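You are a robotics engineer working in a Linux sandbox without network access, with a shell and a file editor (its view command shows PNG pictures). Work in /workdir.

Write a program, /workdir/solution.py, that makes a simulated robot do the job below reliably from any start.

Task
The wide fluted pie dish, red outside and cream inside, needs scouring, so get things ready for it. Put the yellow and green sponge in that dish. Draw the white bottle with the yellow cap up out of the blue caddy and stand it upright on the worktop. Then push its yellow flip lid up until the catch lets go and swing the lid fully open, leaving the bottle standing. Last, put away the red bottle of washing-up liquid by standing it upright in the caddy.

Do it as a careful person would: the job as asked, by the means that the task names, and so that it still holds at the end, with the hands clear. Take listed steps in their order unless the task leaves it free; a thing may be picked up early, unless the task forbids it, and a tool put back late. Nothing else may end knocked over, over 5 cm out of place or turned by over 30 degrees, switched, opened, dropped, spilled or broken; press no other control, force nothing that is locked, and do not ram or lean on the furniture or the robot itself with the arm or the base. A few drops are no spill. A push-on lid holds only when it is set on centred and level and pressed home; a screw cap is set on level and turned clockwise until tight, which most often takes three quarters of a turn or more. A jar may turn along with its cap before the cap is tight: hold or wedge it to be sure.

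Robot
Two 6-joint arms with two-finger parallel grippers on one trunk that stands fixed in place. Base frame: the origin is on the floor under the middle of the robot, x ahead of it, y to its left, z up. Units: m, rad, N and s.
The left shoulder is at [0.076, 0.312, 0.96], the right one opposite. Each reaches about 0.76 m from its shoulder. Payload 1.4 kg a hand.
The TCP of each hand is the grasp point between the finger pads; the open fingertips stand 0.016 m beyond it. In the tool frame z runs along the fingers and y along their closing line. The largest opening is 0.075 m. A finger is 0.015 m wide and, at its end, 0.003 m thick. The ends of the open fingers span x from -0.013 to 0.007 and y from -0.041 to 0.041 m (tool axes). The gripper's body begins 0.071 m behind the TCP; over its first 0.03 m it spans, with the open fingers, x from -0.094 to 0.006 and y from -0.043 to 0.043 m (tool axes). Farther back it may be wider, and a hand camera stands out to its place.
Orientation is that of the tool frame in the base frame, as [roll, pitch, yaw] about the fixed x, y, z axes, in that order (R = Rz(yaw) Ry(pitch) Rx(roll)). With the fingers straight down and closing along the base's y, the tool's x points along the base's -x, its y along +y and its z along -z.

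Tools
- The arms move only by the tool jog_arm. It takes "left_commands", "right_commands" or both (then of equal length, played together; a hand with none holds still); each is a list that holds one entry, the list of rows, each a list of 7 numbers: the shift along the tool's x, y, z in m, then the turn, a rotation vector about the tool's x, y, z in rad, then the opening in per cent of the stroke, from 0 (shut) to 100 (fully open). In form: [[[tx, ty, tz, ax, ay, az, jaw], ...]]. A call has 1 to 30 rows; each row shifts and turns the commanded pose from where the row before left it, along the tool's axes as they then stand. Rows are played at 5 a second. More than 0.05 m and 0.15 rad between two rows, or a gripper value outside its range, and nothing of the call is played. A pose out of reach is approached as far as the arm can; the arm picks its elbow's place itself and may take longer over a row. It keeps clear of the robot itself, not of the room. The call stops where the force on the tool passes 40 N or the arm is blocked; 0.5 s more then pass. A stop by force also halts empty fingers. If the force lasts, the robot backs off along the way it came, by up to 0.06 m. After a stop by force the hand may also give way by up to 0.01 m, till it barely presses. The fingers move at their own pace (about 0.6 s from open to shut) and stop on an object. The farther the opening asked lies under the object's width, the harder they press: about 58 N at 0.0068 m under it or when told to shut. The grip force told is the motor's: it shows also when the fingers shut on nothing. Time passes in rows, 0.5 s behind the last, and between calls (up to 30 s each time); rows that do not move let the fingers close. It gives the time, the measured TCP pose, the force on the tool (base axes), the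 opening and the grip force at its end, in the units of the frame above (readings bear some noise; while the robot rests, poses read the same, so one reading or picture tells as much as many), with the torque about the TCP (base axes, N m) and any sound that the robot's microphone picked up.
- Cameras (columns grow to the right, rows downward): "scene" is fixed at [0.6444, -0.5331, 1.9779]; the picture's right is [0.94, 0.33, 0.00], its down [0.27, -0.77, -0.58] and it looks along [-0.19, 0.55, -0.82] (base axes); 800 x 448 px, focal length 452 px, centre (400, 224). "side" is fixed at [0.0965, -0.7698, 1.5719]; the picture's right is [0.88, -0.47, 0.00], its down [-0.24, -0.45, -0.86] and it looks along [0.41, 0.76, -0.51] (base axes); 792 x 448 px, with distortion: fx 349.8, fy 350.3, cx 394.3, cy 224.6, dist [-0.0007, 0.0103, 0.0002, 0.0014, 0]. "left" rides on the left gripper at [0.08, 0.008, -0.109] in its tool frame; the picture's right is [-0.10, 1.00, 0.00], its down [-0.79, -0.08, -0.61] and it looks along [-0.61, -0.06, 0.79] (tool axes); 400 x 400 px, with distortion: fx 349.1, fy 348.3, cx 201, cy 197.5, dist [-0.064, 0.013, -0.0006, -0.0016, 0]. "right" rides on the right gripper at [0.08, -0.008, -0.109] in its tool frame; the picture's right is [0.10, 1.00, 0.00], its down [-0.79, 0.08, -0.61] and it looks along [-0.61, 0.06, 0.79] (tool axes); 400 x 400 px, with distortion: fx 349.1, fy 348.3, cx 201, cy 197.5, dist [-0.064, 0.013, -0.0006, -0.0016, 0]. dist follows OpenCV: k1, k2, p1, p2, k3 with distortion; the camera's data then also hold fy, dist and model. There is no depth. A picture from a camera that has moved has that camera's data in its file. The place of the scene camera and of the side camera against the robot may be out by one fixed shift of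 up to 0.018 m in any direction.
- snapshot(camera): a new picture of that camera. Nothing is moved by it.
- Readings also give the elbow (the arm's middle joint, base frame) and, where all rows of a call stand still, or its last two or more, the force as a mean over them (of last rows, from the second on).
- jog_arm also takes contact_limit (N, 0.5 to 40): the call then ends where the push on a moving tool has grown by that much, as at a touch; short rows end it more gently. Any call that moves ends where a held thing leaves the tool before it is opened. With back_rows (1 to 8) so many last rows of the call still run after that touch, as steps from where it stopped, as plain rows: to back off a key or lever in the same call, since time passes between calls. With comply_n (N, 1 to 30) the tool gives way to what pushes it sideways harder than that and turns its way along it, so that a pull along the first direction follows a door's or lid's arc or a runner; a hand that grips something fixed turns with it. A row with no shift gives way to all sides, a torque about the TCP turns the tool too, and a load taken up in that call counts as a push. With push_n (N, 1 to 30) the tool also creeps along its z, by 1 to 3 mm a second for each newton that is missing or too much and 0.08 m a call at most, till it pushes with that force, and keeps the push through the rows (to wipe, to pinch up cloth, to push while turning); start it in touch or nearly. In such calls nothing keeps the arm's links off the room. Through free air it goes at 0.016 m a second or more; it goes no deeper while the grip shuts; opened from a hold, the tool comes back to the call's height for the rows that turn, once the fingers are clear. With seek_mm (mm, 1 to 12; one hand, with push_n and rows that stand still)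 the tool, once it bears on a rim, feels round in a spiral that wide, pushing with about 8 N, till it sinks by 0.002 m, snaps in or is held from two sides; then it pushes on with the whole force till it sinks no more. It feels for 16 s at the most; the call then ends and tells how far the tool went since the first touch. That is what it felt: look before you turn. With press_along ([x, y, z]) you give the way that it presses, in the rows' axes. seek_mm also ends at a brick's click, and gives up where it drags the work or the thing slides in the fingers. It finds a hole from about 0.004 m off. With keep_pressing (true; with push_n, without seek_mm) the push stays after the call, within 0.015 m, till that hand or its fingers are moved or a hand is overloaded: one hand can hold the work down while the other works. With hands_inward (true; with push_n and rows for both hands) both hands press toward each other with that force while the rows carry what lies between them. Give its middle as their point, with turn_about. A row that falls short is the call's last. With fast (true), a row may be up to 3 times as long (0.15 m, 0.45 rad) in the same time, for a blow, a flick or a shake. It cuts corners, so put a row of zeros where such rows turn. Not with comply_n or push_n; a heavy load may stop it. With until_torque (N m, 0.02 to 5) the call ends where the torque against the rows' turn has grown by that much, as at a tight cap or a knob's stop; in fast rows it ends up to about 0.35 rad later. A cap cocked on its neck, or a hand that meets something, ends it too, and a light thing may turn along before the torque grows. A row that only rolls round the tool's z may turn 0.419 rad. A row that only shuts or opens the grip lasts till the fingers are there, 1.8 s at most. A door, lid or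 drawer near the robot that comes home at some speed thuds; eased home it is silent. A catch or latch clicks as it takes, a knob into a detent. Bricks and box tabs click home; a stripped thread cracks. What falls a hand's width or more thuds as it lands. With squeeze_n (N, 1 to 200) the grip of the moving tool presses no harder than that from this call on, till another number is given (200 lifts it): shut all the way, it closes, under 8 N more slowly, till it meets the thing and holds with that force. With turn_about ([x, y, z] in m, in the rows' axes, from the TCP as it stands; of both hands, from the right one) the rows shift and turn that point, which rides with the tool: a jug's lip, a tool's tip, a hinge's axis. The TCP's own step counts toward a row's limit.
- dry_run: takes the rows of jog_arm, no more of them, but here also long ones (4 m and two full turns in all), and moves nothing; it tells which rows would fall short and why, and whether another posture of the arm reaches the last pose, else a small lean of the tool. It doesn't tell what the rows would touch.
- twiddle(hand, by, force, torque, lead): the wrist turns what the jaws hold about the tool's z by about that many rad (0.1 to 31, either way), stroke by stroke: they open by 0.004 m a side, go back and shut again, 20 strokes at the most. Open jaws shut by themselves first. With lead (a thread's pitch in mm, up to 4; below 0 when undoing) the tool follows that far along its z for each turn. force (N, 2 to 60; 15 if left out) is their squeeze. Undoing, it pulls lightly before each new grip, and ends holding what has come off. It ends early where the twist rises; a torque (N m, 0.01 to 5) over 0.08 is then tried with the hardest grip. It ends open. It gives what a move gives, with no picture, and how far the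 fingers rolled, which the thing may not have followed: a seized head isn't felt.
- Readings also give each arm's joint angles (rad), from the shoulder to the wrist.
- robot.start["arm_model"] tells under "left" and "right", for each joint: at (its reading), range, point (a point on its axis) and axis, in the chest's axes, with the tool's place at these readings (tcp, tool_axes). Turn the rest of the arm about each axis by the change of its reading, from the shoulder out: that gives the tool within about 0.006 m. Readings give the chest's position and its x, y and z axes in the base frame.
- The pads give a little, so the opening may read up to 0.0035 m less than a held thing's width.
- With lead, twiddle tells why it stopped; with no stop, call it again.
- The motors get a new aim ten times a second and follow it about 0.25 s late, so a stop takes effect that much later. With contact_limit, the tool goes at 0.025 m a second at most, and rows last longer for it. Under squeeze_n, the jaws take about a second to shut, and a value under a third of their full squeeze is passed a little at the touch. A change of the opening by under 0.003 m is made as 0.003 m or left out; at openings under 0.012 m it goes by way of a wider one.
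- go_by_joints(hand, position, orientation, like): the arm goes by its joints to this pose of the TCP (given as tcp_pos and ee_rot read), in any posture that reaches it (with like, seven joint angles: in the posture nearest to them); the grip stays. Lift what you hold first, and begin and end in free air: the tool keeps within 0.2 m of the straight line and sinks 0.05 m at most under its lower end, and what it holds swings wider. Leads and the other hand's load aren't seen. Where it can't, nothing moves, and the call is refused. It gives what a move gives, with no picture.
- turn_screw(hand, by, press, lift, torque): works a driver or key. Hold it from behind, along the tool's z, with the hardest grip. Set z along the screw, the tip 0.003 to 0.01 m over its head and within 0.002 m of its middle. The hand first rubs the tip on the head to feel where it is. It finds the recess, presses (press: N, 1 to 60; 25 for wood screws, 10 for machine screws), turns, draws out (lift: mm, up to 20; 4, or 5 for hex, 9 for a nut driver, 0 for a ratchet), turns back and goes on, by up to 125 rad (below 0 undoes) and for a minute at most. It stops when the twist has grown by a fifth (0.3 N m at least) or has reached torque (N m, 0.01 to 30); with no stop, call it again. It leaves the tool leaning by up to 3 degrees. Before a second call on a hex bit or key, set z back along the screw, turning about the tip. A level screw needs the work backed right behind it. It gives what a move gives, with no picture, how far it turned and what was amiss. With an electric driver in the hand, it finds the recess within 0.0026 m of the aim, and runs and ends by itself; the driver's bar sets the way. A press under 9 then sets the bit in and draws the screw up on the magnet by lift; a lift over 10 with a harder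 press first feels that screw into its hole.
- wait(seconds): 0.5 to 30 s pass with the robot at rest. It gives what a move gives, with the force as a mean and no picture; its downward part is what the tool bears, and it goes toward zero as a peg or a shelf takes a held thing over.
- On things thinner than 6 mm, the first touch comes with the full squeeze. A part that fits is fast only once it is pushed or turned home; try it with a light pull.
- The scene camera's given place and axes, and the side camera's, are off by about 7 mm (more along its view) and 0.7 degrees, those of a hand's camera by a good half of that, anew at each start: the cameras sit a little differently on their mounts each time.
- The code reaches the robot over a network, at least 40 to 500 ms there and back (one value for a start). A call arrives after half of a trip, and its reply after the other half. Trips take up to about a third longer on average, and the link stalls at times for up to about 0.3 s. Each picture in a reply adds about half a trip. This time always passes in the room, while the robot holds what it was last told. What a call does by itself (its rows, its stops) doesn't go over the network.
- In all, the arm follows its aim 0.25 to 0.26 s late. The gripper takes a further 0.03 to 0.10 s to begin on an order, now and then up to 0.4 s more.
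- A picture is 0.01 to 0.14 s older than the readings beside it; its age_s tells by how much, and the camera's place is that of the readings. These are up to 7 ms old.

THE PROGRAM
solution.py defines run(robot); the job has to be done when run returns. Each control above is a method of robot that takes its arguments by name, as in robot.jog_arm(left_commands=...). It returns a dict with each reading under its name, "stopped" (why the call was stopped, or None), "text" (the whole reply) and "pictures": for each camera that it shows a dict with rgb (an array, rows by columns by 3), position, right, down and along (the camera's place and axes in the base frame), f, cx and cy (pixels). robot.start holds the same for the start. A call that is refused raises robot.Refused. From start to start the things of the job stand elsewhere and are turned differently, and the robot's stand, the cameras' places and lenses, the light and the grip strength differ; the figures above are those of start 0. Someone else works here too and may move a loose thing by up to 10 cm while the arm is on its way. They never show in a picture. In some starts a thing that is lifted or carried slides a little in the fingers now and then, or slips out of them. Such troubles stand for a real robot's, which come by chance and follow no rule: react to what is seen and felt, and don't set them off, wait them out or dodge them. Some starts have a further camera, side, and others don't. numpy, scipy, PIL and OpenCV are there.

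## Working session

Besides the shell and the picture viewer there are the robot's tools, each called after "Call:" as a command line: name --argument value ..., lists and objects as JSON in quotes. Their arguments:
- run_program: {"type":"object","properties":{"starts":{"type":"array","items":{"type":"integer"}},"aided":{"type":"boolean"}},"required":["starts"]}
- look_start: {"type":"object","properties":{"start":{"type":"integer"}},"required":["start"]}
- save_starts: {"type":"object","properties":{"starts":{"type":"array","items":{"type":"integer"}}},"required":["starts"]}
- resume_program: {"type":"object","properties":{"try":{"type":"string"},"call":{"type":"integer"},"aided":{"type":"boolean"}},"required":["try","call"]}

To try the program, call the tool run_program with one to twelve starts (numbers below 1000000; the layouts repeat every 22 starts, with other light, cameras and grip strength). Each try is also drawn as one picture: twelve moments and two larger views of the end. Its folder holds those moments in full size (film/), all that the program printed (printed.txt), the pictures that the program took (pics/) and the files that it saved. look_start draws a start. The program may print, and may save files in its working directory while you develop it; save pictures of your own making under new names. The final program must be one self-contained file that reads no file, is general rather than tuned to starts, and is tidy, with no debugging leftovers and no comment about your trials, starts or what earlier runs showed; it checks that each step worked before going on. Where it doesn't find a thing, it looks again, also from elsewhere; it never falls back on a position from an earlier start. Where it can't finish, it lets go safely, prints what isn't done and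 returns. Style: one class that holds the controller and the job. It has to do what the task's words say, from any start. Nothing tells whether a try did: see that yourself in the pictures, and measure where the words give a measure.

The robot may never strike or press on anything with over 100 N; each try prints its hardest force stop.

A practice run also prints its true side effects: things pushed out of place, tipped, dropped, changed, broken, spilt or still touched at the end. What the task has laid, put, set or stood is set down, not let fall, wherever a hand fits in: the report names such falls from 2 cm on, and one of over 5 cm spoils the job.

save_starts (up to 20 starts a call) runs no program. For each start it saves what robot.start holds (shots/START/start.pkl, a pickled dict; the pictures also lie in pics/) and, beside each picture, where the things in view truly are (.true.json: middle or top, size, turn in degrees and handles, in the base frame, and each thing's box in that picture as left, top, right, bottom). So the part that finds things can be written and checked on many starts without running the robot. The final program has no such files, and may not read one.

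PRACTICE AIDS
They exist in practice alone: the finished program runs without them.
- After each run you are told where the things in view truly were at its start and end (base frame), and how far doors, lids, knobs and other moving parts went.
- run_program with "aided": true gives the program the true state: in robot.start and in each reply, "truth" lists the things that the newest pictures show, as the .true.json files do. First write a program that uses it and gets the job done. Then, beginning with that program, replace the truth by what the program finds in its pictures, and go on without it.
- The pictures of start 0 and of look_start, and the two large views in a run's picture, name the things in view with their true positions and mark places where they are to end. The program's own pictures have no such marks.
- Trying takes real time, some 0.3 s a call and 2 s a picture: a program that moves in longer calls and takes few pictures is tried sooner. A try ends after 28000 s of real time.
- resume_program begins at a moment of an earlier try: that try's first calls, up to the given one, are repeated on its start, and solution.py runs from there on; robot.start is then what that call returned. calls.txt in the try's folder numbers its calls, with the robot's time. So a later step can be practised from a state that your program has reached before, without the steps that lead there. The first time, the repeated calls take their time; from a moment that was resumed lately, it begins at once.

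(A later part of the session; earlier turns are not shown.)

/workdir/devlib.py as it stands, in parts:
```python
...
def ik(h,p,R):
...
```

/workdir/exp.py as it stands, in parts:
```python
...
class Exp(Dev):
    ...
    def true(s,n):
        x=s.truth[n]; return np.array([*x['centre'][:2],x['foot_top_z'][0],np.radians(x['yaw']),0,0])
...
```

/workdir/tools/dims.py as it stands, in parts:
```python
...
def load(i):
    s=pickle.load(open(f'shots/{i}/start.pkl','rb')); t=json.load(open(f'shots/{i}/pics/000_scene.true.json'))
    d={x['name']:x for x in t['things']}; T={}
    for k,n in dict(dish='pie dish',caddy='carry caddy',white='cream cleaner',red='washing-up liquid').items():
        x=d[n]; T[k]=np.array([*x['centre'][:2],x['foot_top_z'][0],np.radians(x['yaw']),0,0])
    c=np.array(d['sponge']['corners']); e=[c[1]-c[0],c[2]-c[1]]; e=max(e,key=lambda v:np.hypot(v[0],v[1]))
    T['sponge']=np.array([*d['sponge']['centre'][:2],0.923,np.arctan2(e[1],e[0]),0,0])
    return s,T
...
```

```bash
cd /workdir; cat src/a_geom.py src/b_shapes.py src/c_vision.py; cat tools/he.py tools/build.py
```

```text
from types import SimpleNamespace

import cv2
import numpy as np
from scipy.spatial.transform import Rotation

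UP = np.array([0.0, 0.0, 1.0])
TOP = 0.923             # height of the worktop
EDGE = 0.36             # x of the worktop's front edge


# ---------------------------------------------------------------- geometry

def unit(v):
    return v / np.linalg.norm(v, axis=-1, keepdims=True)


def turn(vector):
    """Rotation matrix (or a stack of them) of a rotation vector."""
    return Rotation.from_rotvec(vector).as_matrix()


def turn_between(a, b):
    """Rotation vector, in a's own axes, that leads from orientation a to b."""
    return Rotation.from_matrix(a.T @ b).as_rotvec()


def level(heading):
    """Horizontal unit vector with this heading."""
    return np.array([np.cos(heading), np.sin(heading), 0.0])


def wrap(angle, period=2 * np.pi):
    return (angle + period / 2) % period - period / 2


def mesh(*axes):
    """Every combination of the given values, one to a row."""
    return np.stack(np.meshgrid(*axes, indexing='ij'), -1).reshape(-1, len(axes))


def ring(a, b, z, power=2.0, count=32):
    """Points of a level superellipse with half-axes a and b."""
    t = np.linspace(0, 2 * np.pi, count, endpoint=False)
    c, s = np.cos(t), np.sin(t)
    return np.c_[a * np.sign(c) * abs(c) ** (2 / power), b * np.sign(s) * abs(s) ** (2 / power), np.full(count, z)]


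def rounded(a, b, radius, z):
    """Points of a level rectangle with half-sides a and b and rounded corners."""
    points = ring(radius, radius, z, count=24)
    points[:, :2] = points[:, :2] @ turn(UP * np.pi / 24)[:2, :2]
    points[:, :2] += np.sign(points[:, :2]) * [a - radius, b - radius]
    return points


def solid(*rings):
    return np.vstack(rings)


def placed(state, points):
    """Points of a thing in the base frame. A state is [x, y, z, yaw, lean about x, lean about y]."""
    return points @ (turn([state[4], state[5], 0]) @ turn(UP * state[3])).T + state[:3]


# ---------------------------------------------------------------- the things, as convex pieces of one colour each

SPONGE = [('sponge', solid(rounded(0.048, 0.0325, 0.004, 0.0), rounded(0.048, 0.0325, 0.004, 0.032)))]
DISH = [('pale', ring(0.124, 0.124, 0.045))]
CADDY = [('blue', solid(rounded(0.165, 0.115, 0.025, 0.0), rounded(0.18, 0.13, 0.035, 0.115))),
         ('blue', mesh([-0.065, 0.065], [-0.004, 0.004], [0.115, 0.21]))]
YELLOW_CAP = [('yellow', solid(ring(0.0195, 0.0195, 0.191), ring(0.0195, 0.0195, 0.2135), ring(0.018, 0.018, 0.2148)))]
WHITE_SHOULDER = [('pale', solid(ring(0.04, 0.023, 0.135, 2.6), ring(0.039, 0.023, 0.15, 2.6),
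                                 ring(0.028, 0.0205, 0.17, 2.3), ring(0.0172, 0.0172, 0.19)))]
RED_BODY = [('red', solid(ring(0.039, 0.025, 0.1, 2.4), ring(0.039, 0.025, 0.128, 2.4), ring(0.0355, 0.0235, 0.14, 2.4),
                          ring(0.0255, 0.019, 0.16, 2.2))),
            ('red', solid(ring(0.0255, 0.019, 0.16, 2.2), ring(0.016, 0.014, 0.18))),
            ('red', solid(ring(0.016, 0.014, 0.18), ring(0.012, 0.012, 0.196))),
            ('red', solid(ring(0.034, 0.023, 0.07, 2.4), ring(0.039, 0.025, 0.1, 2.4))),
            ('red', solid(ring(0.036, 0.022, 0.0, 2.4), ring(0.039, 0.025, 0.006, 2.4), ring(0.039, 0.025, 0.04, 2.4),
                          ring(0.034, 0.023, 0.07, 2.4)))]
WHITE_CAP = [('pale', solid(ring(0.015, 0.015, 0.196), ring(0.015, 0.015, 0.211))),
             ('pale', solid(ring(0.009, 0.009, 0.211), ring(0.009, 0.009, 0.223), ring(0.007, 0.007, 0.225)))]

FINGERTIP = np.array([[0.0058, 0.0463, -0.014], [0.0055, 0.0428, 0.002], [0.005, 0.0402, 0.016], [0.0042, 0.0378, 0.016],
                      [-0.0065, 0.0376, 0.016], [-0.02, 0.0376, 0.001]])
FINGER = np.vstack([FINGERTIP, [[0.007, 0.066, -0.056], [0.007, 0.0376, -0.056], [-0.065, 0.0376, -0.04], [-0.065, 0.06, -0.056]]])


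# ---------------------------------------------------------------- pictures

def make_view(picture, position=None, axes=None):
    """A picture with its camera; axes holds the camera's right, down and along as rows."""
    if axes is None:
        position = np.array(picture['position'], float)
        axes = Rotation.from_matrix([picture['right'], picture['down'], picture['along']]).as_matrix()
    rgb = cv2.GaussianBlur(np.asarray(picture['rgb'], np.float32), (0, 0), 0.7)
    return SimpleNamespace(rgb=rgb, position=position, axes=axes, colours={}, clear=np.ones(rgb.shape[:2], np.float32),
                           focal=np.array([picture['f'], picture.get('fy', picture['f'])]),
                           centre=np.array([picture['cx'], picture['cy']]),
                           dist=np.array(picture.get('dist', np.zeros(5)), float))


def project(view, points):
    local = (points - view.position) @ view.axes.T
    xy = np.clip(local[..., :2] / np.maximum(local[..., 2:], 0.005), -2.5, 2.5)
    x, y = xy[..., 0], xy[..., 1]
    r2 = x * x + y * y
    k1, k2, p1, p2, k3 = view.dist
    gain = 1 + r2 * (k1 + r2 * (k2 + r2 * k3))
    bent = np.stack([x * gain + 2 * p1 * x * y + p2 * (r2 + 2 * x * x),
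                     y * gain + 2 * p2 * x * y + p1 * (r2 + 2 * y * y)], -1)
    return bent * view.focal + view.centre


def sample(image, pixels):
    """Image values at fractional pixels; zero outside the picture."""
    flat = pixels.reshape(-1, 2).astype(np.float32)
    count = len(flat)
    flat = np.pad(flat, ((0, 1024 - count % 1024), (0, 0)))
    values = cv2.remap(image, flat.reshape(-1, 1024, 2), None, cv2.INTER_LINEAR, borderValue=0)
    return values.ravel()[:count].reshape(pixels.shape[:-1])


def colour(view, name):
    """How strongly each pixel shows the colour, and whether it counts as that colour."""
    if name not in view.colours:
        r, g, b = np.moveaxis(view.rgb, 2, 0)
        if name == 'sponge':
            (yellow, is_yellow), (green, is_green) = colour(view, 'yellow'), colour(view, 'green')
            strength, member = np.maximum(yellow, 2 * green), is_yellow + is_green > 0
        elif name == 'blue':
            strength = b - r
            member = (strength > 0.33 * b + 6) & (b - g > 0.17 * b + 2)
        elif name == 'red':
            strength = r - np.maximum(g, b)
            member = strength > 0.45 * r + 8
        elif name == 'yellow':
            strength = np.minimum(r, g) - b
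            member = (strength > 0.26 * r + 8) & (g > 0.66 * r)
        elif name == 'green':
            strength = g - (r + b) / 2
            member = (g - r > 0.1 * g + 3) & (g - b > 0.12 * g + 3)
        elif name == 'pale':
            strength = view.rgb.min(2)
            member = (strength > 100) & (strength > 0.6 * view.rgb.max(2))
        else:
            strength = -60 * np.log(g + 10)
            member = g < 0.8 * cv2.dilate(g, np.ones((15, 15), np.uint8))
        view.colours[name] = strength, member.astype(np.float32)
    return view.colours[name]


def outline(view, shape, state, count=90):
    """Points on a shape's silhouette (in its own frame), their outward normals in the picture and their colours."""
    pixels = [project(view, placed(state, points)) for _, points in shape]
    hulls = [cv2.convexHull(p.astype(np.float32), returnPoints=False)[:, 0] for p in pixels]
    sides = [np.roll(p[h], -1, 0) - p[h] for p, h in zip(pixels, hulls)]
    lengths = [np.linalg.norm(s, axis=1) + 1e-9 for s in sides]
    normals = [np.c_[s[:, 1], -s[:, 0]] / n[:, None] for s, n in zip(sides, lengths)]
    spacing = max(1.5, sum(n.sum() for n in lengths) / (count * np.sqrt(len(shape))))
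    found = []
    for i, (name, points) in enumerate(shape):
        ends = np.cumsum(lengths[i])
        along = np.arange(0, ends[-1], spacing)
        side = np.searchsorted(ends, along, 'right')
        part = (1 - (ends[side] - along) / lengths[i][side])[:, None]
        spots = points[hulls[i][side]] * (1 - part) + points[np.roll(hulls[i], -1)[side]] * part
        beyond = project(view, placed(state, spots)) + 1.5 * normals[i][side]
        keep = np.ones(len(spots), bool)
        for j, (other, _) in enumerate(shape):
            if j != i:
                gap = ((beyond[:, None] - pixels[j][hulls[j]]) * normals[j]).sum(2).max(1)
                keep &= gap > (0 if other == name or j > i else -3)
        found.append((spots[keep], normals[i][side][keep], np.full(keep.sum(), name, object)))
    return [np.concatenate(column) for column in zip(*found)]


def search(views, shape, state, shifts, band):
    """Score of the shape moved by each shift: its colour just inside the silhouette and not just outside."""
    total = np.zeros(len(shifts))
    for view in views:
        spots, normals, names = outline(view, shape, state, 44)
        points = placed(state, spots)
        outward = band * normals @ view.axes[:2]
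        blur = 0.5 * band * view.focal[0] / np.linalg.norm(points.mean(0) - view.position)
        for name in set(names):
            mine = names == name
            image = cv2.GaussianBlur(colour(view, name)[1] * view.clear, (0, 0), max(blur, 0.5))
            inside = sample(image, project(view, (points - outward)[mine] + shifts[:, None]))
            outside = sample(image, project(view, (points + outward)[mine] + shifts[:, None]))
            total += (inside - outside).sum(1) / len(points)
    return total / len(views)


def edges(view, name, pixels, normals, reach):
    """How far along each normal the colour ends; NaN where it does not within reach."""
    strength, member = colour(view, name)
    steps = np.arange(-reach - 3, reach + 3.1, 0.5)
    line = pixels[:, None] + steps[:, None] * normals[:, None]
    values, within, clear = sample(strength, line), sample(member, line), sample(view.clear, line)
    fall = np.maximum(values[:, 4:-8] - values[:, 8:-4], 0)
    wanted = (within[:, :-12] + within[:, 2:-10] > 0.8) & (within[:, 12:] < 0.6) & (clear[:, 12:] > 0.9)
    steps = steps[6:-6]
    merit = fall * wanted * np.exp(-0.5 * (steps / reach) ** 2)
    best = merit.argmax(1)
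    weight = fall ** 2 * (abs(steps - steps[best][:, None]) < 1.6) + 1e-9
    return np.where(merit.max(1) > 2, (weight * steps).sum(1) / weight.sum(1), np.nan)


def fit(views, shape, state, prior, spread, reaches=(10, 7, 5, 3, 3, 3)):
    """Pull the shape's silhouette onto the colour's edges. Gives the state and the share of edges found in each view."""
    state, spread = np.array(state, float), np.maximum(spread, 1e-6)
    support = []
    for reach in reaches:
        rows, misses, support = [], [], []
        for view in views:
            spots, normals, names = outline(view, shape, state)
            pixels = project(view, placed(state, spots))
            miss = np.full(len(spots), np.nan)
            for name in set(names):
                mine = names == name
                miss[mine] = edges(view, name, pixels[mine], normals[mine], reach)
            seen = sample(view.clear, pixels) > 0.9
            good = seen & np.isfinite(miss)
            support.append((abs(miss[good]) < 2).sum() / max(seen.sum(), 0.4 * len(seen), 1))
            moved = [project(view, placed(state + step, spots)) for step in 1e-5 * np.eye(6)]
            rows.append(np.stack([((m - pixels) * normals).sum(1) / 1e-5 for m in moved], 1)[good])
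            misses.append(miss[good])
        rows, misses, change = np.vstack(rows), np.concatenate(misses), np.zeros(6)
        for scale in (0.7 * reach, 0.45 * reach, 0.3 * reach):
            weight = 0.25 / (1 + ((misses - rows @ change) / scale) ** 2) ** 2
            change = np.linalg.solve(rows.T @ (rows * weight[:, None]) + np.diag(spread ** -2),
                                     rows.T @ (weight * misses) + (prior - state) / spread ** 2)
        state += change
    return state, np.array(support)

from dims import *
def tcp(rep,h): return np.array(rep[h+'_tcp_pos']),Rotation.from_euler('xyz',rep[h+'_ee_rot']).as_matrix()
TIPS=[('dark',FINGERTIP),('dark',FINGERTIP*[1,-1,1])]
def handeye(pic,p,R):
    v=make_view(pic); v.position=R.T@(v.position-p); v.axes=v.axes@R
    g=np.arange(-0.009,0.0091,0.0015); sh=mesh(g,g,g)@v.axes; z=np.zeros(6)
    sc=search([v],TIPS,z,sh,0.0015); st=np.r_[sh[sc.argmax()],0,0,0]
    st,sup=fit([v],TIPS,st,z,np.array([.006]*3+[.008]*3))
    Q=turn([st[4],st[5],0])@turn(UP*st[3])
    return Q.T@(v.position-st[:3]),v.axes@Q,st,sup,v
def handview(pic,p,R,mount,gap):
    v=make_view(pic,p+R@mount[0],mount[1]@R.T)
    for s in(1,-1):
        P=(FINGER+[0,gap/2-0.0376,0])*[1,s,1]
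        cv2.fillConvexPoly(v.clear,cv2.convexHull(np.round(project(v,p+P@R.T)).astype(np.int32)),0)
    P=mesh([-0.1,0.007],[-0.07,0.07],[-0.056,-0.06]); cv2.fillConvexPoly(v.clear,cv2.convexHull(np.round(project(v,p+P@R.T)).astype(np.int32)),0)
    v.clear=cv2.erode(v.clear,np.ones((5,5),np.uint8))
    return v
def locate(v,shape,guess,rad=0.04,band=0.005,spread=(.03,.03,.03,.1,.06,.06)):
    g=np.arange(-rad,rad+1e-6,0.004); d=unit(placed(guess,shape[0][1]).mean(0)-v.position); a=unit(np.cross(d,v.axes[0])); B=np.array([a,np.cross(d,a),d])
    sh=mesh(g,g,[-0.02,0,0.02])@B; sc=search([v],shape,guess,sh,band)
    c=np.vstack([p for _,p in shape]).mean(0)*[0,0,1]; sp=[(n,p-c) for n,p in shape]; g0=np.r_[placed(guess,c),guess[3:]]
    st=g0+np.r_[sh[sc.argmax()],0,0,0]
    st,sup=fit([v],sp,st,g0,np.array(spread)); st[:3]=placed(st,-c); return st,sup[0]
if __name__=='__main__':
  for i in range(0,20):
    s,T=load(i); o=[]
    for h in('left','right'):
        r=handeye(s['pictures'][h],*tcp(s,h)); o.append(f"{np.round(r[2][:3]*1e3,1)} {np.round(np.degrees(r[2][3:]),1)} {r[3]}")
    print(i,*o)
  L=pickle.load(open('runs/005_start0/log.pkl','rb')); s,T=load(0); ims=[]
  M={h:handeye(s['pictures'][h],*tcp(s,h))[:2] for h in('left','right')}
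  for k,(tag,rep,cmd) in enumerate(L):
    if 'left_tcp_pos' in rep: last=rep
    for h,p in rep['pictures'].items():
        if h in('left','right') and k>24:
            v=handview(p,*tcp(last,h),M[h],last[h+'_finger_gap']); n,sh=('white',YELLOW_CAP+WHITE_SHOULDER) if h=='left' else('red',RED_BODY[:3]+WHITE_CAP)
            st,sup=locate(v,sh,T[n]); print(k,h,np.round((placed(st,UP*0.2)-placed(T[n],UP*0.2))*1e3,1),np.round(np.degrees(st[3:]-T[n][3:]),1),sup)
            v.rgb[...,0]+=40*(1-v.clear); ims.append(draw(v,[(sh,st)]))
  mont(ims,4,'view/p.png')
import glob,sys
src=''.join(open(f).read() for f in sorted(glob.glob('/workdir/src/*.py')))
open('/workdir/job.py','w').write(src)
if len(sys.argv)>1: open('/workdir/solution.py','w').write(src)
```

View /workdir/start0/pics/000_scene.png

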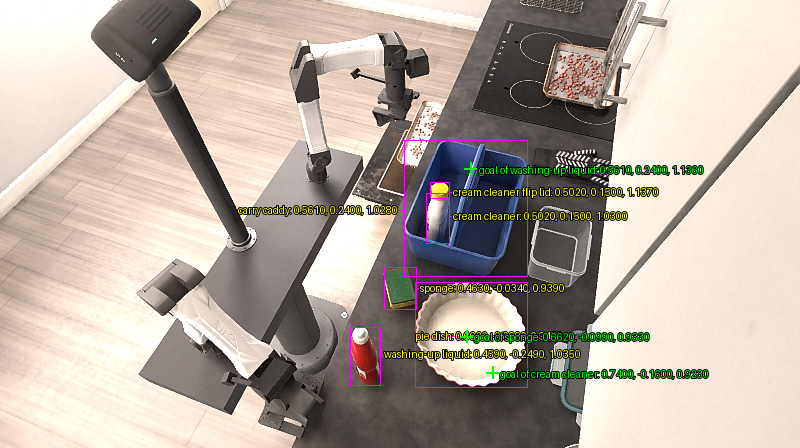

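```bash
cd /workdir; cat runs/006_start5/printed.txt | cut -c1-260; cat tools/kin.py tools/dims.py
```

```text
[1] up t=1.9 right p=[ 0.2589 -0.3782  0.9966] err_mm=[-1.1  1.8 -3.4] deg=[-0.   0.8 -0.1] F=[-0.9, 0.6, -2.6] M=[-0.06, -0.09, -0.04] gap=0.075 g=0.1 stop=None
[2] up t=4.3 right p=[ 0.2989 -0.3297  1.1966] err_mm=[-1.1  0.3 -3.4] deg=[-0.1  1.1 -0. ] F=[-1.5, -1.6, -5.1] M=[-0.03, -0.02, 0.04] gap=0.075 g=0.0 stop=None
[3] up t=5.9 left p=[0.269  0.3007 0.9987] err_mm=[-1.   0.7 -1.3] deg=[ 0.1  0.9 -0.3] F=[-0.4, 0.7, -1.8] M=[0.0, -0.06, -0.02] gap=0.075 g=0.1 stop=None
[4] up t=8.3 left p=[0.3287 0.3003 1.1744] err_mm=[-1.3  0.3 -5.6] deg=[-0.2  1.5  0.3] F=[0.3, -2.4, -3.0] M=[0.04, 0.08, 0.08] gap=0.075 g=0.0 stop=None
[5] pre t=10.7 left p=[0.4847 0.1998 1.1236] err_mm=[-3.   2.2 -1.9] deg=[0.3 0.4 0.6] F=[-4.5, 0.1, -1.8] M=[0.04, 0.06, 0.04] gap=0.075 g=0.1 stop=None
   see left [0.53   0.1325 1.1428] [-90.    1.1  -3.9] 0.77
[7] pre t=12.6 left p=[0.5061 0.1585 1.1423] err_mm=[-2.5  0.8  1. ] deg=[ 0.1 -0.6 -0.1] F=[-4.4, 1.0, -1.7] M=[0.01, -0.06, -0.04] gap=0.075 g=0.0 stop=None
   see left [0.5312 0.1339 1.1412] [-89.3   0.6  -4.1] 0.75
[9] in t=14.4 left p=[0.5258 0.1382 1.139 ] err_mm=[-3.3  2.  -0.7] deg=[ 0.2  0.  -0. ] F=[-3.8, 0.9, -2.0] M=[0.0, -0.04, -0.05] gap=0.075 g=0.0 stop=None
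[10] trim t=15.6 left p=[0.5283 0.1361 1.141 ] err_mm=[-3.4  1.6  0.7] deg=[ 0.1 -0.3  0. ] F=[-5.0, 1.6, -2.6] M=[0.01, -0.02, -0.04] gap=0.075 g=0.0 stop=None
   see left [0.5326 0.1333 1.1405] [-86.4   0.4  -4.7] 0.72
    T cream cleaner {'centre': [0.541, 0.134, 1.03], 'yaw': -90.0, 'tilt': 0, 'foot_top_z': [0.927, 1.132]}
    T cream cleaner flip lid {'centre': [0.541, 0.134, 1.137], 'handles': [[0.519, 0.134, 1.134]], 'now': -0.0}
[13] close t=19.0 left p=[0.5308 0.1371 1.1425] err_mm=[-0.9  2.6  2.2] deg=[ 0.5 -0.9  0.2] F=[-1.7, 0.5, 0.3] M=[0.11, 0.0, -0.06] gap=0.0405 g=54.0 stop=None
   see left [0.5396 0.1234 1.1489] [-86.5   0.9  -5.2] 0.42
    T cream cleaner {'centre': [0.542, 0.135, 1.03], 'yaw': -92.0, 'tilt': 1, 'foot_top_z': [0.927, 1.133]}
    T cream cleaner flip lid {'centre': [0.542, 0.135, 1.138], 'handles': [[0.521, 0.136, 1.134]], 'now': -0.0}
[16] lift t=21.8 left p=[0.53   0.1379 1.1444] err_mm=[ -1.7   3.4 -25.9] deg=[1.3 3.9 0.5] F=[-3.8, 0.2, -7.5] M=[-0.02, -0.3, -0.08] gap=0.0404 g=54.1 stop=None
    T cream cleaner {'centre': [0.532, 0.137, 1.031], 'yaw': -92.0, 'tilt': 5, 'foot_top_z': [0.926, 1.135]}
    T cream cleaner flip lid {'centre': [0.541, 0.137, 1.138], 'handles': [[0.52, 0.137, 1.136]], 'now': -0.0}
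[19] lift t=25.3 left p=[0.5239 0.1394 1.2413] err_mm=[  2.2   4.9 -54. ] deg=[2.3 9.7 1. ] F=[-4.8, 0.3, -11.3] M=[0.05, -0.21, -0.04] gap=0.0404 g=53.7 stop=None
    T cream cleaner {'centre': [0.526, 0.134, 1.126], 'yaw': -83.0, 'tilt': 7, 'foot_top_z': [1.02, 1.232]}
    T cream cleaner flip lid {'centre': [0.537, 0.14, 1.233], 'handles': [[0.515, 0.137, 1.232]], 'now': -0.0}
[22] carry t=29.6 left p=[ 0.505  -0.0648  1.2245] err_mm=[  5.    5.2 -65.8] deg=[8.9 8.4 1. ] F=[-5.7, 6.0, -13.1] M=[-0.07, -0.25, -0.04] gap=0.04 g=50.8 stop=None
    T cream cleaner {'centre': [0.509, -0.048, 1.107], 'yaw': -80.0, 'tilt': 10, 'foot_top_z': [0.998, 1.216]}
    T cream cleaner flip lid {'centre': [0.517, -0.066, 1.213], 'handles': [[0.496, -0.069, 1.21]], 'now': -0.0}
[25] down t=33.1 left p=[ 0.5149 -0.0577  1.1484] err_mm=[  4.9  12.3 -21.9] deg=[4.8 2.  1.3] F=[2.0, 0.6, -1.4] M=[0.28, -0.01, -0.02] gap=0.0398 g=49.7 stop=None
    T cream cleaner {'centre': [0.514, -0.037, 1.034], 'yaw': -70.0, 'tilt': 13, 'foot_top_z': [0.924, 1.144]}
    T cream cleaner flip lid {'centre': [0.528, -0.056, 1.139], 'handles': [[0.507, -0.063, 1.137]], 'now': -0.0}
[28] down t=35.0 left p=[ 0.5152 -0.0577  1.1485] err_mm=[  5.2  12.3 -16.8] deg=[4.5 1.6 1.6] F=[6.0, -3.8, 3.6] M=[0.32, 0.12, -0.05] gap=0.0398 g=49.7 stop=None
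[29] down t=36.0 left p=[ 0.5138 -0.0566  1.1484] err_mm=[  3.8  13.4 -11.9] deg=[4.  1.2 1.6] F=[4.6, -2.7, 3.8] M=[0.39, 0.2, 0.0] gap=0.0398 g=49.6 stop=None
[30] down t=37.0 left p=[ 0.5147 -0.0567  1.1481] err_mm=[ 4.7 13.3 -7.2] deg=[3.5 0.6 1.7] F=[4.6, -2.7, 4.2] M=[0.34, 0.17, -0.08] gap=0.0396 g=49.3 stop=None
[31] down t=38.0 left p=[ 0.5148 -0.0562  1.1481] err_mm=[ 4.8 13.8 -2.2] deg=[3.  0.  1.9] F=[3.3, -1.8, 4.3] M=[0.3, 0.15, -0.02] gap=0.0396 g=49.3 stop=None
[32] down t=39.1 left p=[ 0.5153 -0.0561  1.1477] err_mm=[ 5.3 13.9  2.4] deg=[ 2.7 -0.5  2.3] F=[5.8, -3.5, 6.4] M=[0.54, 0.31, -0.07] gap=0.0396 g=48.9 stop=None
[33] down t=40.1 left p=[ 0.5156 -0.0559  1.1474] err_mm=[ 5.6 14.1  7.1] deg=[ 2.4 -1.1  2.3] F=[3.6, -0.4, 4.8] M=[0.36, 0.15, -0.03] gap=0.0394 g=48.3 stop=None
[34] down t=41.1 left p=[ 0.5168 -0.0551  1.1472] err_mm=[ 6.8 14.9 11.9] deg=[ 2.  -2.   2.3] F=[3.1, -1.2, 5.7] M=[0.39, 0.12, -0.05] gap=0.0396 g=49.0 stop=None
[35] down t=42.1 left p=[ 0.5172 -0.0551  1.1466] err_mm=[ 7.2 14.9 16.3] deg=[ 1.5 -2.6  2.7] F=[3.7, 0.3, 6.4] M=[0.49, 0.28, -0.04] gap=0.0394 g=48.0 stop=None
    T cream cleaner {'centre': [0.517, -0.037, 1.034], 'yaw': -71.0, 'tilt': 11, 'foot_top_z': [0.924, 1.144]}
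    T cream cleaner flip lid {'centre': [0.531, -0.053, 1.139], 'handles': [[0.51, -0.06, 1.138]], 'now': -0.0}
[37] open t=44.6 left p=[ 0.5121 -0.0621  1.1393] err_mm=[2.1 7.9 9. ] deg=[ 0.1 -1.2  1.2] F=[0.4, 0.3, 2.4] M=[0.13, 0.03, 0.02] gap=0.075 g=0.1 stop=None
    T cream cleaner {'centre': [0.506, -0.026, 1.031], 'yaw': -89.0, 'tilt': 4, 'foot_top_z': [0.926, 1.136]}
    T cream cleaner flip lid {'centre': [0.5, -0.029, 1.138], 'handles': [[0.478, -0.029, 1.134]], 'now': -0.0}
import numpy as np,pickle
from scipy.spatial.transform import Rotation as Rot
def rotv(v): return Rot.from_rotvec(v).as_matrix()
class Arm:
    def __init__(s,start,side):
        m=start['arm_model'][side]; s.use=[0,1,3,4,5,6]
        c=np.array(start['chest position']); 
        s.at=np.array(m['at'])[s.use]; s.rng=np.array(m['range'])[s.use]
        s.pt=np.array(m['point'])[s.use]+c; s.ax=np.array(m['axis'])[s.use]; s.ax/=np.linalg.norm(s.ax,axis=1)[:,None]
        s.p0=np.array(m['tcp'])+c; s.R0=Rot.from_matrix(np.array(m['tool_axes']).T).as_matrix()
    def fk(s,q,full=False):
        R=np.eye(3);t=np.zeros(3);P=[];A=[]
        for i in range(6):
            P.append(R@s.pt[i]+t);A.append(R@s.ax[i])
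            Ri=rotv(s.ax[i]*(q[i]-s.at[i])); t=t+R@(s.pt[i]-Ri@s.pt[i]); R=R@Ri
        p=R@s.p0+t; Rt=R@s.R0
        return (p,Rt,np.array(P),np.array(A)) if full else (p,Rt)
    def ik(s,p,R,q=None,it=60,margin=0.03):
        q=(s.at if q is None else q).copy()
        for k in range(it):
            pp,RR,P,A=s.fk(q,True)
            e=np.r_[p-pp,0.2*Rot.from_matrix(R@RR.T).as_rotvec()]
            if np.linalg.norm(e)<1e-4: break
            J=np.r_[np.cross(A,pp-P).T,0.2*A.T]
            dq=J.T@np.linalg.solve(J@J.T+1e-4*np.eye(6),e)
            dq*=min(1,0.4/np.abs(dq).max())
            q=np.clip(q+dq,s.rng[:,0]+margin,s.rng[:,1]-margin)
        return q,np.linalg.norm(e)
def tool(yaw,pitch,roll=0):
    "yaw: heading of z; pitch: below horizontal; roll about z"
    y,p=np.radians(yaw),np.radians(pitch)
    z=np.array([np.cos(y)*np.cos(p),np.sin(y)*np.cos(p),-np.sin(p)])
    yy=np.array([-np.sin(y),np.cos(y),0]); x=np.cross(yy,z)
    return np.c_[x,yy,z]@rotv([0,0,np.radians(roll)])
import sys,pickle,json,time; sys.path.insert(0,'tools'); sys.path.insert(0,'.')
from job import *; from mont import mont
np.set_printoptions(precision=4,suppress=True,linewidth=200)
def load(i):
    s=pickle.load(open(f'shots/{i}/start.pkl','rb')); t=json.load(open(f'shots/{i}/pics/000_scene.true.json'))
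    d={x['name']:x for x in t['things']}; T={}
    for k,n in dict(dish='pie dish',caddy='carry caddy',white='cream cleaner',red='washing-up liquid').items():
        x=d[n]; T[k]=np.array([*x['centre'][:2],x['foot_top_z'][0],np.radians(x['yaw']),0,0])
    c=np.array(d['sponge']['corners']); e=[c[1]-c[0],c[2]-c[1]]; e=max(e,key=lambda v:np.hypot(v[0],v[1]))
    T['sponge']=np.array([*d['sponge']['centre'][:2],0.923,np.arctan2(e[1],e[0]),0,0])
    return s,T
def draw(v,items,sc=1):
    im=cv2.resize(v.rgb.clip(0,255).astype(np.uint8),None,fx=sc,fy=sc,interpolation=cv2.INTER_CUBIC)
    for shape,st in items:
        sp,n,_=outline(v,shape,st)
        for u in (project(v,placed(st,sp))+0.5)*sc-0.5: cv2.circle(im,(round(u[0]),round(u[1])),1,(0,255,0),-1)
    return im
if __name__=='__main__':
  ims=[]
  for i,c in[(6,'scene'),(1,'side'),(19,'scene'),(15,'side')]:
    s,T=load(i); v=make_view(s['pictures'][c]); it=[]
    for k,sh in dict(dish=DISH,caddy=CADDY,white=YELLOW_CAP,red=RED_BODY+WHITE_CAP,sponge=SPONGE).items():
        t=time.time(); st,sup=fit([v],sh,T[k],T[k],np.array([.02,.02,0,.1,0,0])); print(i,k,st-T[k],sup,time.time()-t); it.append((sh,st))
    u=project(v,T['caddy'][:3]*0.5+T['red'][:3]*0.5+[0.05,0,0.05]).astype(int); x=np.clip(u[0]-200,0,390); y=np.clip(u[1]-180,0,448-360)
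    ims.append(draw(v,it,2)[2*y:2*y+720,2*x:2*x+800])
  mont(ims,2,'view/p.png')
```

```bash
cd /workdir; cat > tools/sag.py <<'E'
import sys; sys.path[:0]=['/workdir','/workdir/tools']
from devlib import *; from kin import Arm
L=pickle.load(open(sys.argv[1]+'/log.pkl','rb')); h=sys.argv[2]
A=Arm(L[0][1],h)
for k,(tag,rep,cmd) in enumerate(L):
    if h+'_tcp_pos' not in rep or h not in cmd: continue
    q=np.array(rep[h+'_joint angles'])[[0,1,3,4,5,6]]
    qc,e=A.ik(*cmd[h],q)
    p,R,P,Ax=A.fk(q,True)
    qq,_=A.ik(np.array(rep[h+'_tcp_pos']),Rot.from_euler('xyz',rep[h+'_ee_rot']).as_matrix(),q)
    tau=np.cross(Ax,p-P)@[0,0,-1.]
    J=np.r_[np.cross(Ax,p-P).T,Ax.T]
    tm=J.T@np.r_[rep[h+'_ft_force'],rep[h+'_moment']]
    print(k,tag,'dq',np.round(qq-qc,3),'arm',np.round(tau,3),'tau',np.round(tm,2))
E
python3 tools/sag.py runs/006_start5 left
```

```text
1 up dq [ 0.  0. -0.  0.  0.  0.] arm [ 0.     0.228  0.193 -0.041 -0.001  0.   ] tau [ 0.04  0.17  0.12 -0.03 -0.07  0.04]
2 up dq [ 0.001  0.    -0.     0.     0.     0.001] arm [ 0.     0.228  0.193 -0.041 -0.001  0.   ] tau [ 0.17  0.17 -0.02 -0.2  -0.16  0.03]
3 up dq [-0.001  0.01  -0.002  0.008  0.001 -0.007] arm [ 0.     0.189  0.246 -0.005 -0.001  0.   ] tau [-0.13  0.27  0.47  0.03  0.11 -0.05]
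4 up dq [0.002 0.005 0.005 0.015 0.008 0.001] arm [ 0.     0.24   0.361  0.157  0.041 -0.001] tau [ 0.56  0.72  1.16  0.59 -0.16  0.13]
5 pre dq [-0.003 -0.013  0.013  0.008  0.009 -0.003] arm [ 0.     0.399  0.415  0.163  0.041 -0.   ] tau [ 0.37  0.04  1.25  0.82 -0.35  0.18]
7 pre dq [-0.002 -0.013  0.015 -0.009 -0.003 -0.004] arm [0.    0.435 0.43  0.178 0.031 0.   ] tau [ 0.22 -0.13  1.04  0.68 -0.37  0.06]
9 in dq [-0.004 -0.013  0.014  0.003 -0.004 -0.005] arm [0.    0.462 0.435 0.183 0.029 0.   ] tau [ 0.24  0.19  1.15  0.71 -0.32  0.06]
10 trim dq [-0.002 -0.015  0.015 -0.002 -0.002 -0.005] arm [0.    0.465 0.436 0.184 0.028 0.   ] tau [ 0.11  0.25  1.53  0.96 -0.35  0.09]
13 close dq [-0.003 -0.011  0.008 -0.004  0.003 -0.013] arm [0.    0.467 0.437 0.185 0.028 0.001] tau [ 0.1  -0.45  0.02  0.13 -0.17 -0.04]
16 lift dq [-0.003  0.011  0.033  0.036  0.011 -0.014] arm [ 0.     0.467  0.427  0.177  0.036 -0.002] tau [ 0.6   2.5   3.19  1.45 -0.2  -0.12]
19 lift dq [-0.006  0.019  0.056  0.106  0.014 -0.012] arm [ 0.     0.464  0.415  0.196  0.024 -0.004] tau [ 0.67  3.7   4.39  2.51 -0.2  -0.1 ]
22 carry dq [-0.008  0.038  0.024  0.149  0.011 -0.017] arm [ 0.     0.555  0.432  0.219 -0.006  0.002] tau [-0.55  4.85  5.16  3.5   0.21 -0.14]
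25 down dq [-0.014  0.013  0.009  0.05   0.018 -0.034] arm [ 0.     0.556  0.455  0.208 -0.016  0.003] tau [-0.97  1.16  0.77  0.37  0.25 -0.31]
28 down dq [-0.013  0.014 -0.005  0.055  0.024 -0.033] arm [ 0.     0.556  0.456  0.209 -0.016  0.003] tau [-0.36 -0.38 -1.72 -1.19 -0.11 -0.22]
29 down dq [-0.013  0.004 -0.002  0.052  0.023 -0.033] arm [ 0.     0.554  0.458  0.21  -0.015  0.002] tau [-0.42 -0.72 -1.62 -0.93  0.01 -0.25]
30 down dq [-0.013  0.003 -0.007  0.044  0.025 -0.033] arm [ 0.     0.555  0.46   0.211 -0.015  0.002] tau [-0.33 -0.99 -1.87 -1.06 -0.08 -0.24]
31 down dq [-0.013 -0.003 -0.008  0.036  0.029 -0.033] arm [ 0.     0.555  0.461  0.212 -0.014  0.002] tau [-0.34 -1.39 -1.88 -0.96  0.02 -0.21]
32 down dq [-0.011 -0.003 -0.016  0.033  0.036 -0.035] arm [ 0.     0.555  0.463  0.213 -0.014  0.002] tau [-0.4  -1.72 -2.76 -1.41 -0.08 -0.36]
33 down dq [-0.011 -0.007 -0.018  0.026  0.037 -0.039] arm [ 0.     0.555  0.464  0.214 -0.013  0.002] tau [-1.07 -1.77 -2.05 -0.94  0.25 -0.33]
34 down dq [-0.014 -0.012 -0.016  0.011  0.037 -0.045] arm [ 0.     0.556  0.466  0.215 -0.012  0.002] tau [-0.5  -2.24 -2.49 -1.15  0.08 -0.34]
35 down dq [-0.012 -0.014 -0.019  0.003  0.044 -0.044] arm [ 0.     0.556  0.468  0.217 -0.011  0.002] tau [-1.41 -2.56 -2.61 -1.06  0.35 -0.44]
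37 open dq [-0.007 -0.016  0.002 -0.003  0.018 -0.012] arm [ 0.     0.557  0.469  0.217 -0.011  0.   ] tau [-0.3  -1.21 -1.02 -0.42  0.13 -0.12]
```

```bash
cd /workdir; python3 - <<'E'
import pickle,numpy as np
s=pickle.load(open('shots/0/start.pkl','rb'))
print(s['arm_model']['left']['range'],s['arm_model']['left']['at']);print(s['arm_model']['right']['range'])
L=pickle.load(open('runs/006_start5/log.pkl','rb'))
print(L[19][1]['text'])
import json
for i in range(22):
    t=json.load(open(f'shots/{i}/pics/000_scene.true.json')); d={x['name']:x for x in t['things']}
    g=lambda n:np.round(d[n]['centre'][:2],2)
    c=np.array(d['sponge']['corners']); e=max([c[1]-c[0],c[2]-c[1]],key=lambda v:np.hypot(v[0],v[1]))
    print(i,'caddy',g('carry caddy'),'dish',g('pie dish'),'sponge',g('sponge'),round((np.degrees(np.arctan2(e[1],e[0]))+90)%180-90),'red',g('washing-up liquid'),round((d['washing-up liquid']['yaw']+90)%180-90))
E
```

```text
[[-2.58309, 3.01942], [-1.53589, 2.05949], [0.0, 0.0], [0.03491, 3.05433], [-1.53589, 1.53589], [0.03491, 3.10669], [-2.05949, 2.05949]] [-0.63076, 0.02426, 0.0, 1.58458, 1.53083, 1.5783, -0.62588]
[[-2.58309, 3.01942], [-1.53589, 2.05949], [0.0, 0.0], [0.03491, 3.05433], [-1.53589, 1.53589], [0.03491, 3.10669], [-2.05949, 2.05949]]
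time: 25.3
left_tcp_pos: [0.5239, 0.1394, 1.2413]
left_ee_rot: [-2.813, 1.316, 2.751]
left_ft_force: [-4.8, 0.3, -11.3]
left_mean force: [-6.59, 1.17, -13.11]
left_moment: [0.05, -0.21, -0.04]
left_finger_gap: 0.0404
left_grasp_force: 53.7
left_joint angles: [0.161, 0.185, 0.0, 1.108, 0.562, 1.019, -0.068]
left_elbow: [0.1279, 0.2891, 1.2201]
right_tcp_pos: [0.2991, -0.3296, 1.1981]
right_ee_rot: [3.142, 1.033, -3.138]
right_ft_force: [0.3, 1.1, -1.7]
right_mean force: [-0.1, 0.23, -1.38]
right_moment: [-0.01, 0.02, 0.01]
right_finger_gap: 0.075
right_grasp_force: 0.0
right_joint angles: [-0.248, -0.562, 0.0, 1.599, 1.087, 1.356, -0.131]
right_elbow: [-0.057, -0.2699, 1.1829]
left joints allow a turn about the tool's z of: [1.92, -2.094]
chest position: [0.0002, -0.0001, 0.9598]
chest axes: [[1.0, 0.0, -0.0001], [0.0, 1.0, 0.0], [0.0001, 0.0, 1.0]]
0 caddy [0.56 0.24] dish [ 0.66 -0.1 ] sponge [ 0.46 -0.03] -58 red [ 0.46 -0.25] -48
1 caddy [0.6  0.29] dish [ 0.65 -0.16] sponge [ 0.41 -0.03] -47 red [ 0.42 -0.19] 81
2 caddy [0.6  0.19] dish [ 0.67 -0.19] sponge [ 0.43 -0.09] 76 red [ 0.42 -0.25] -22
3 caddy [0.6  0.32] dish [ 0.7  -0.15] sponge [ 0.44 -0.04] 3 red [ 0.4 -0.2] -38
4 caddy [0.55 0.29] dish [ 0.67 -0.09] sponge [0.45 0.02] -73 red [ 0.42 -0.19] 13
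5 caddy [0.6  0.22] dish [ 0.68 -0.3 ] sponge [ 0.41 -0.08] -17 red [ 0.43 -0.29] -8
6 caddy [0.6  0.19] dish [ 0.74 -0.34] sponge [ 0.41 -0.12] 34 red [ 0.51 -0.25] 34
7 caddy [0.6  0.29] dish [ 0.7  -0.07] sponge [0.41 0.07] -65 red [ 0.51 -0.25] -87
8 caddy [0.6  0.16] dish [ 0.67 -0.34] sponge [ 0.44 -0.11] 67 red [ 0.43 -0.23] 68
9 caddy [0.55 0.24] dish [ 0.67 -0.25] sponge [ 0.43 -0.07] 61 red [ 0.47 -0.32] 81
10 caddy [0.6  0.22] dish [ 0.71 -0.22] sponge [ 0.48 -0.11] -31 red [ 0.43 -0.24] -61
11 caddy [0.6  0.18] dish [ 0.7  -0.29] sponge [ 0.49 -0.11] -68 red [ 0.51 -0.33] 74
12 caddy [0.56 0.24] dish [ 0.65 -0.14] sponge [ 0.44 -0.1 ] -21 red [ 0.45 -0.27] -16
13 caddy [0.6 0.2] dish [ 0.7  -0.29] sponge [ 0.48 -0.08] 21 red [ 0.46 -0.27] 28
14 caddy [0.6  0.18] dish [ 0.7  -0.28] sponge [ 0.4  -0.04] 73 red [ 0.4  -0.29] -70
15 caddy [0.55 0.04] dish [ 0.64 -0.47] sponge [ 0.41 -0.26] -61 red [ 0.43 -0.47] 50
16 caddy [0.57 0.14] dish [ 0.66 -0.25] sponge [ 0.44 -0.12] 21 red [ 0.48 -0.26] -78
17 caddy [0.55 0.19] dish [ 0.67 -0.28] sponge [ 0.44 -0.07] 34 red [ 0.45 -0.29] 58
18 caddy [0.6  0.29] dish [ 0.68 -0.2 ] sponge [ 0.42 -0.02] 86 red [ 0.42 -0.16] 59
19 caddy [0.54 0.24] dish [ 0.64 -0.25] sponge [ 0.45 -0.03] -84 red [ 0.47 -0.18] 88
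20 caddy [0.53 0.34] dish [ 0.71 -0.  ] sponge [0.43 0.02] -49 red [ 0.43 -0.2 ] 30
21 caddy [0.6  0.18] dish [ 0.65 -0.32] sponge [ 0.41 -0.06] -87 red [ 0.46 -0.25] 61
```

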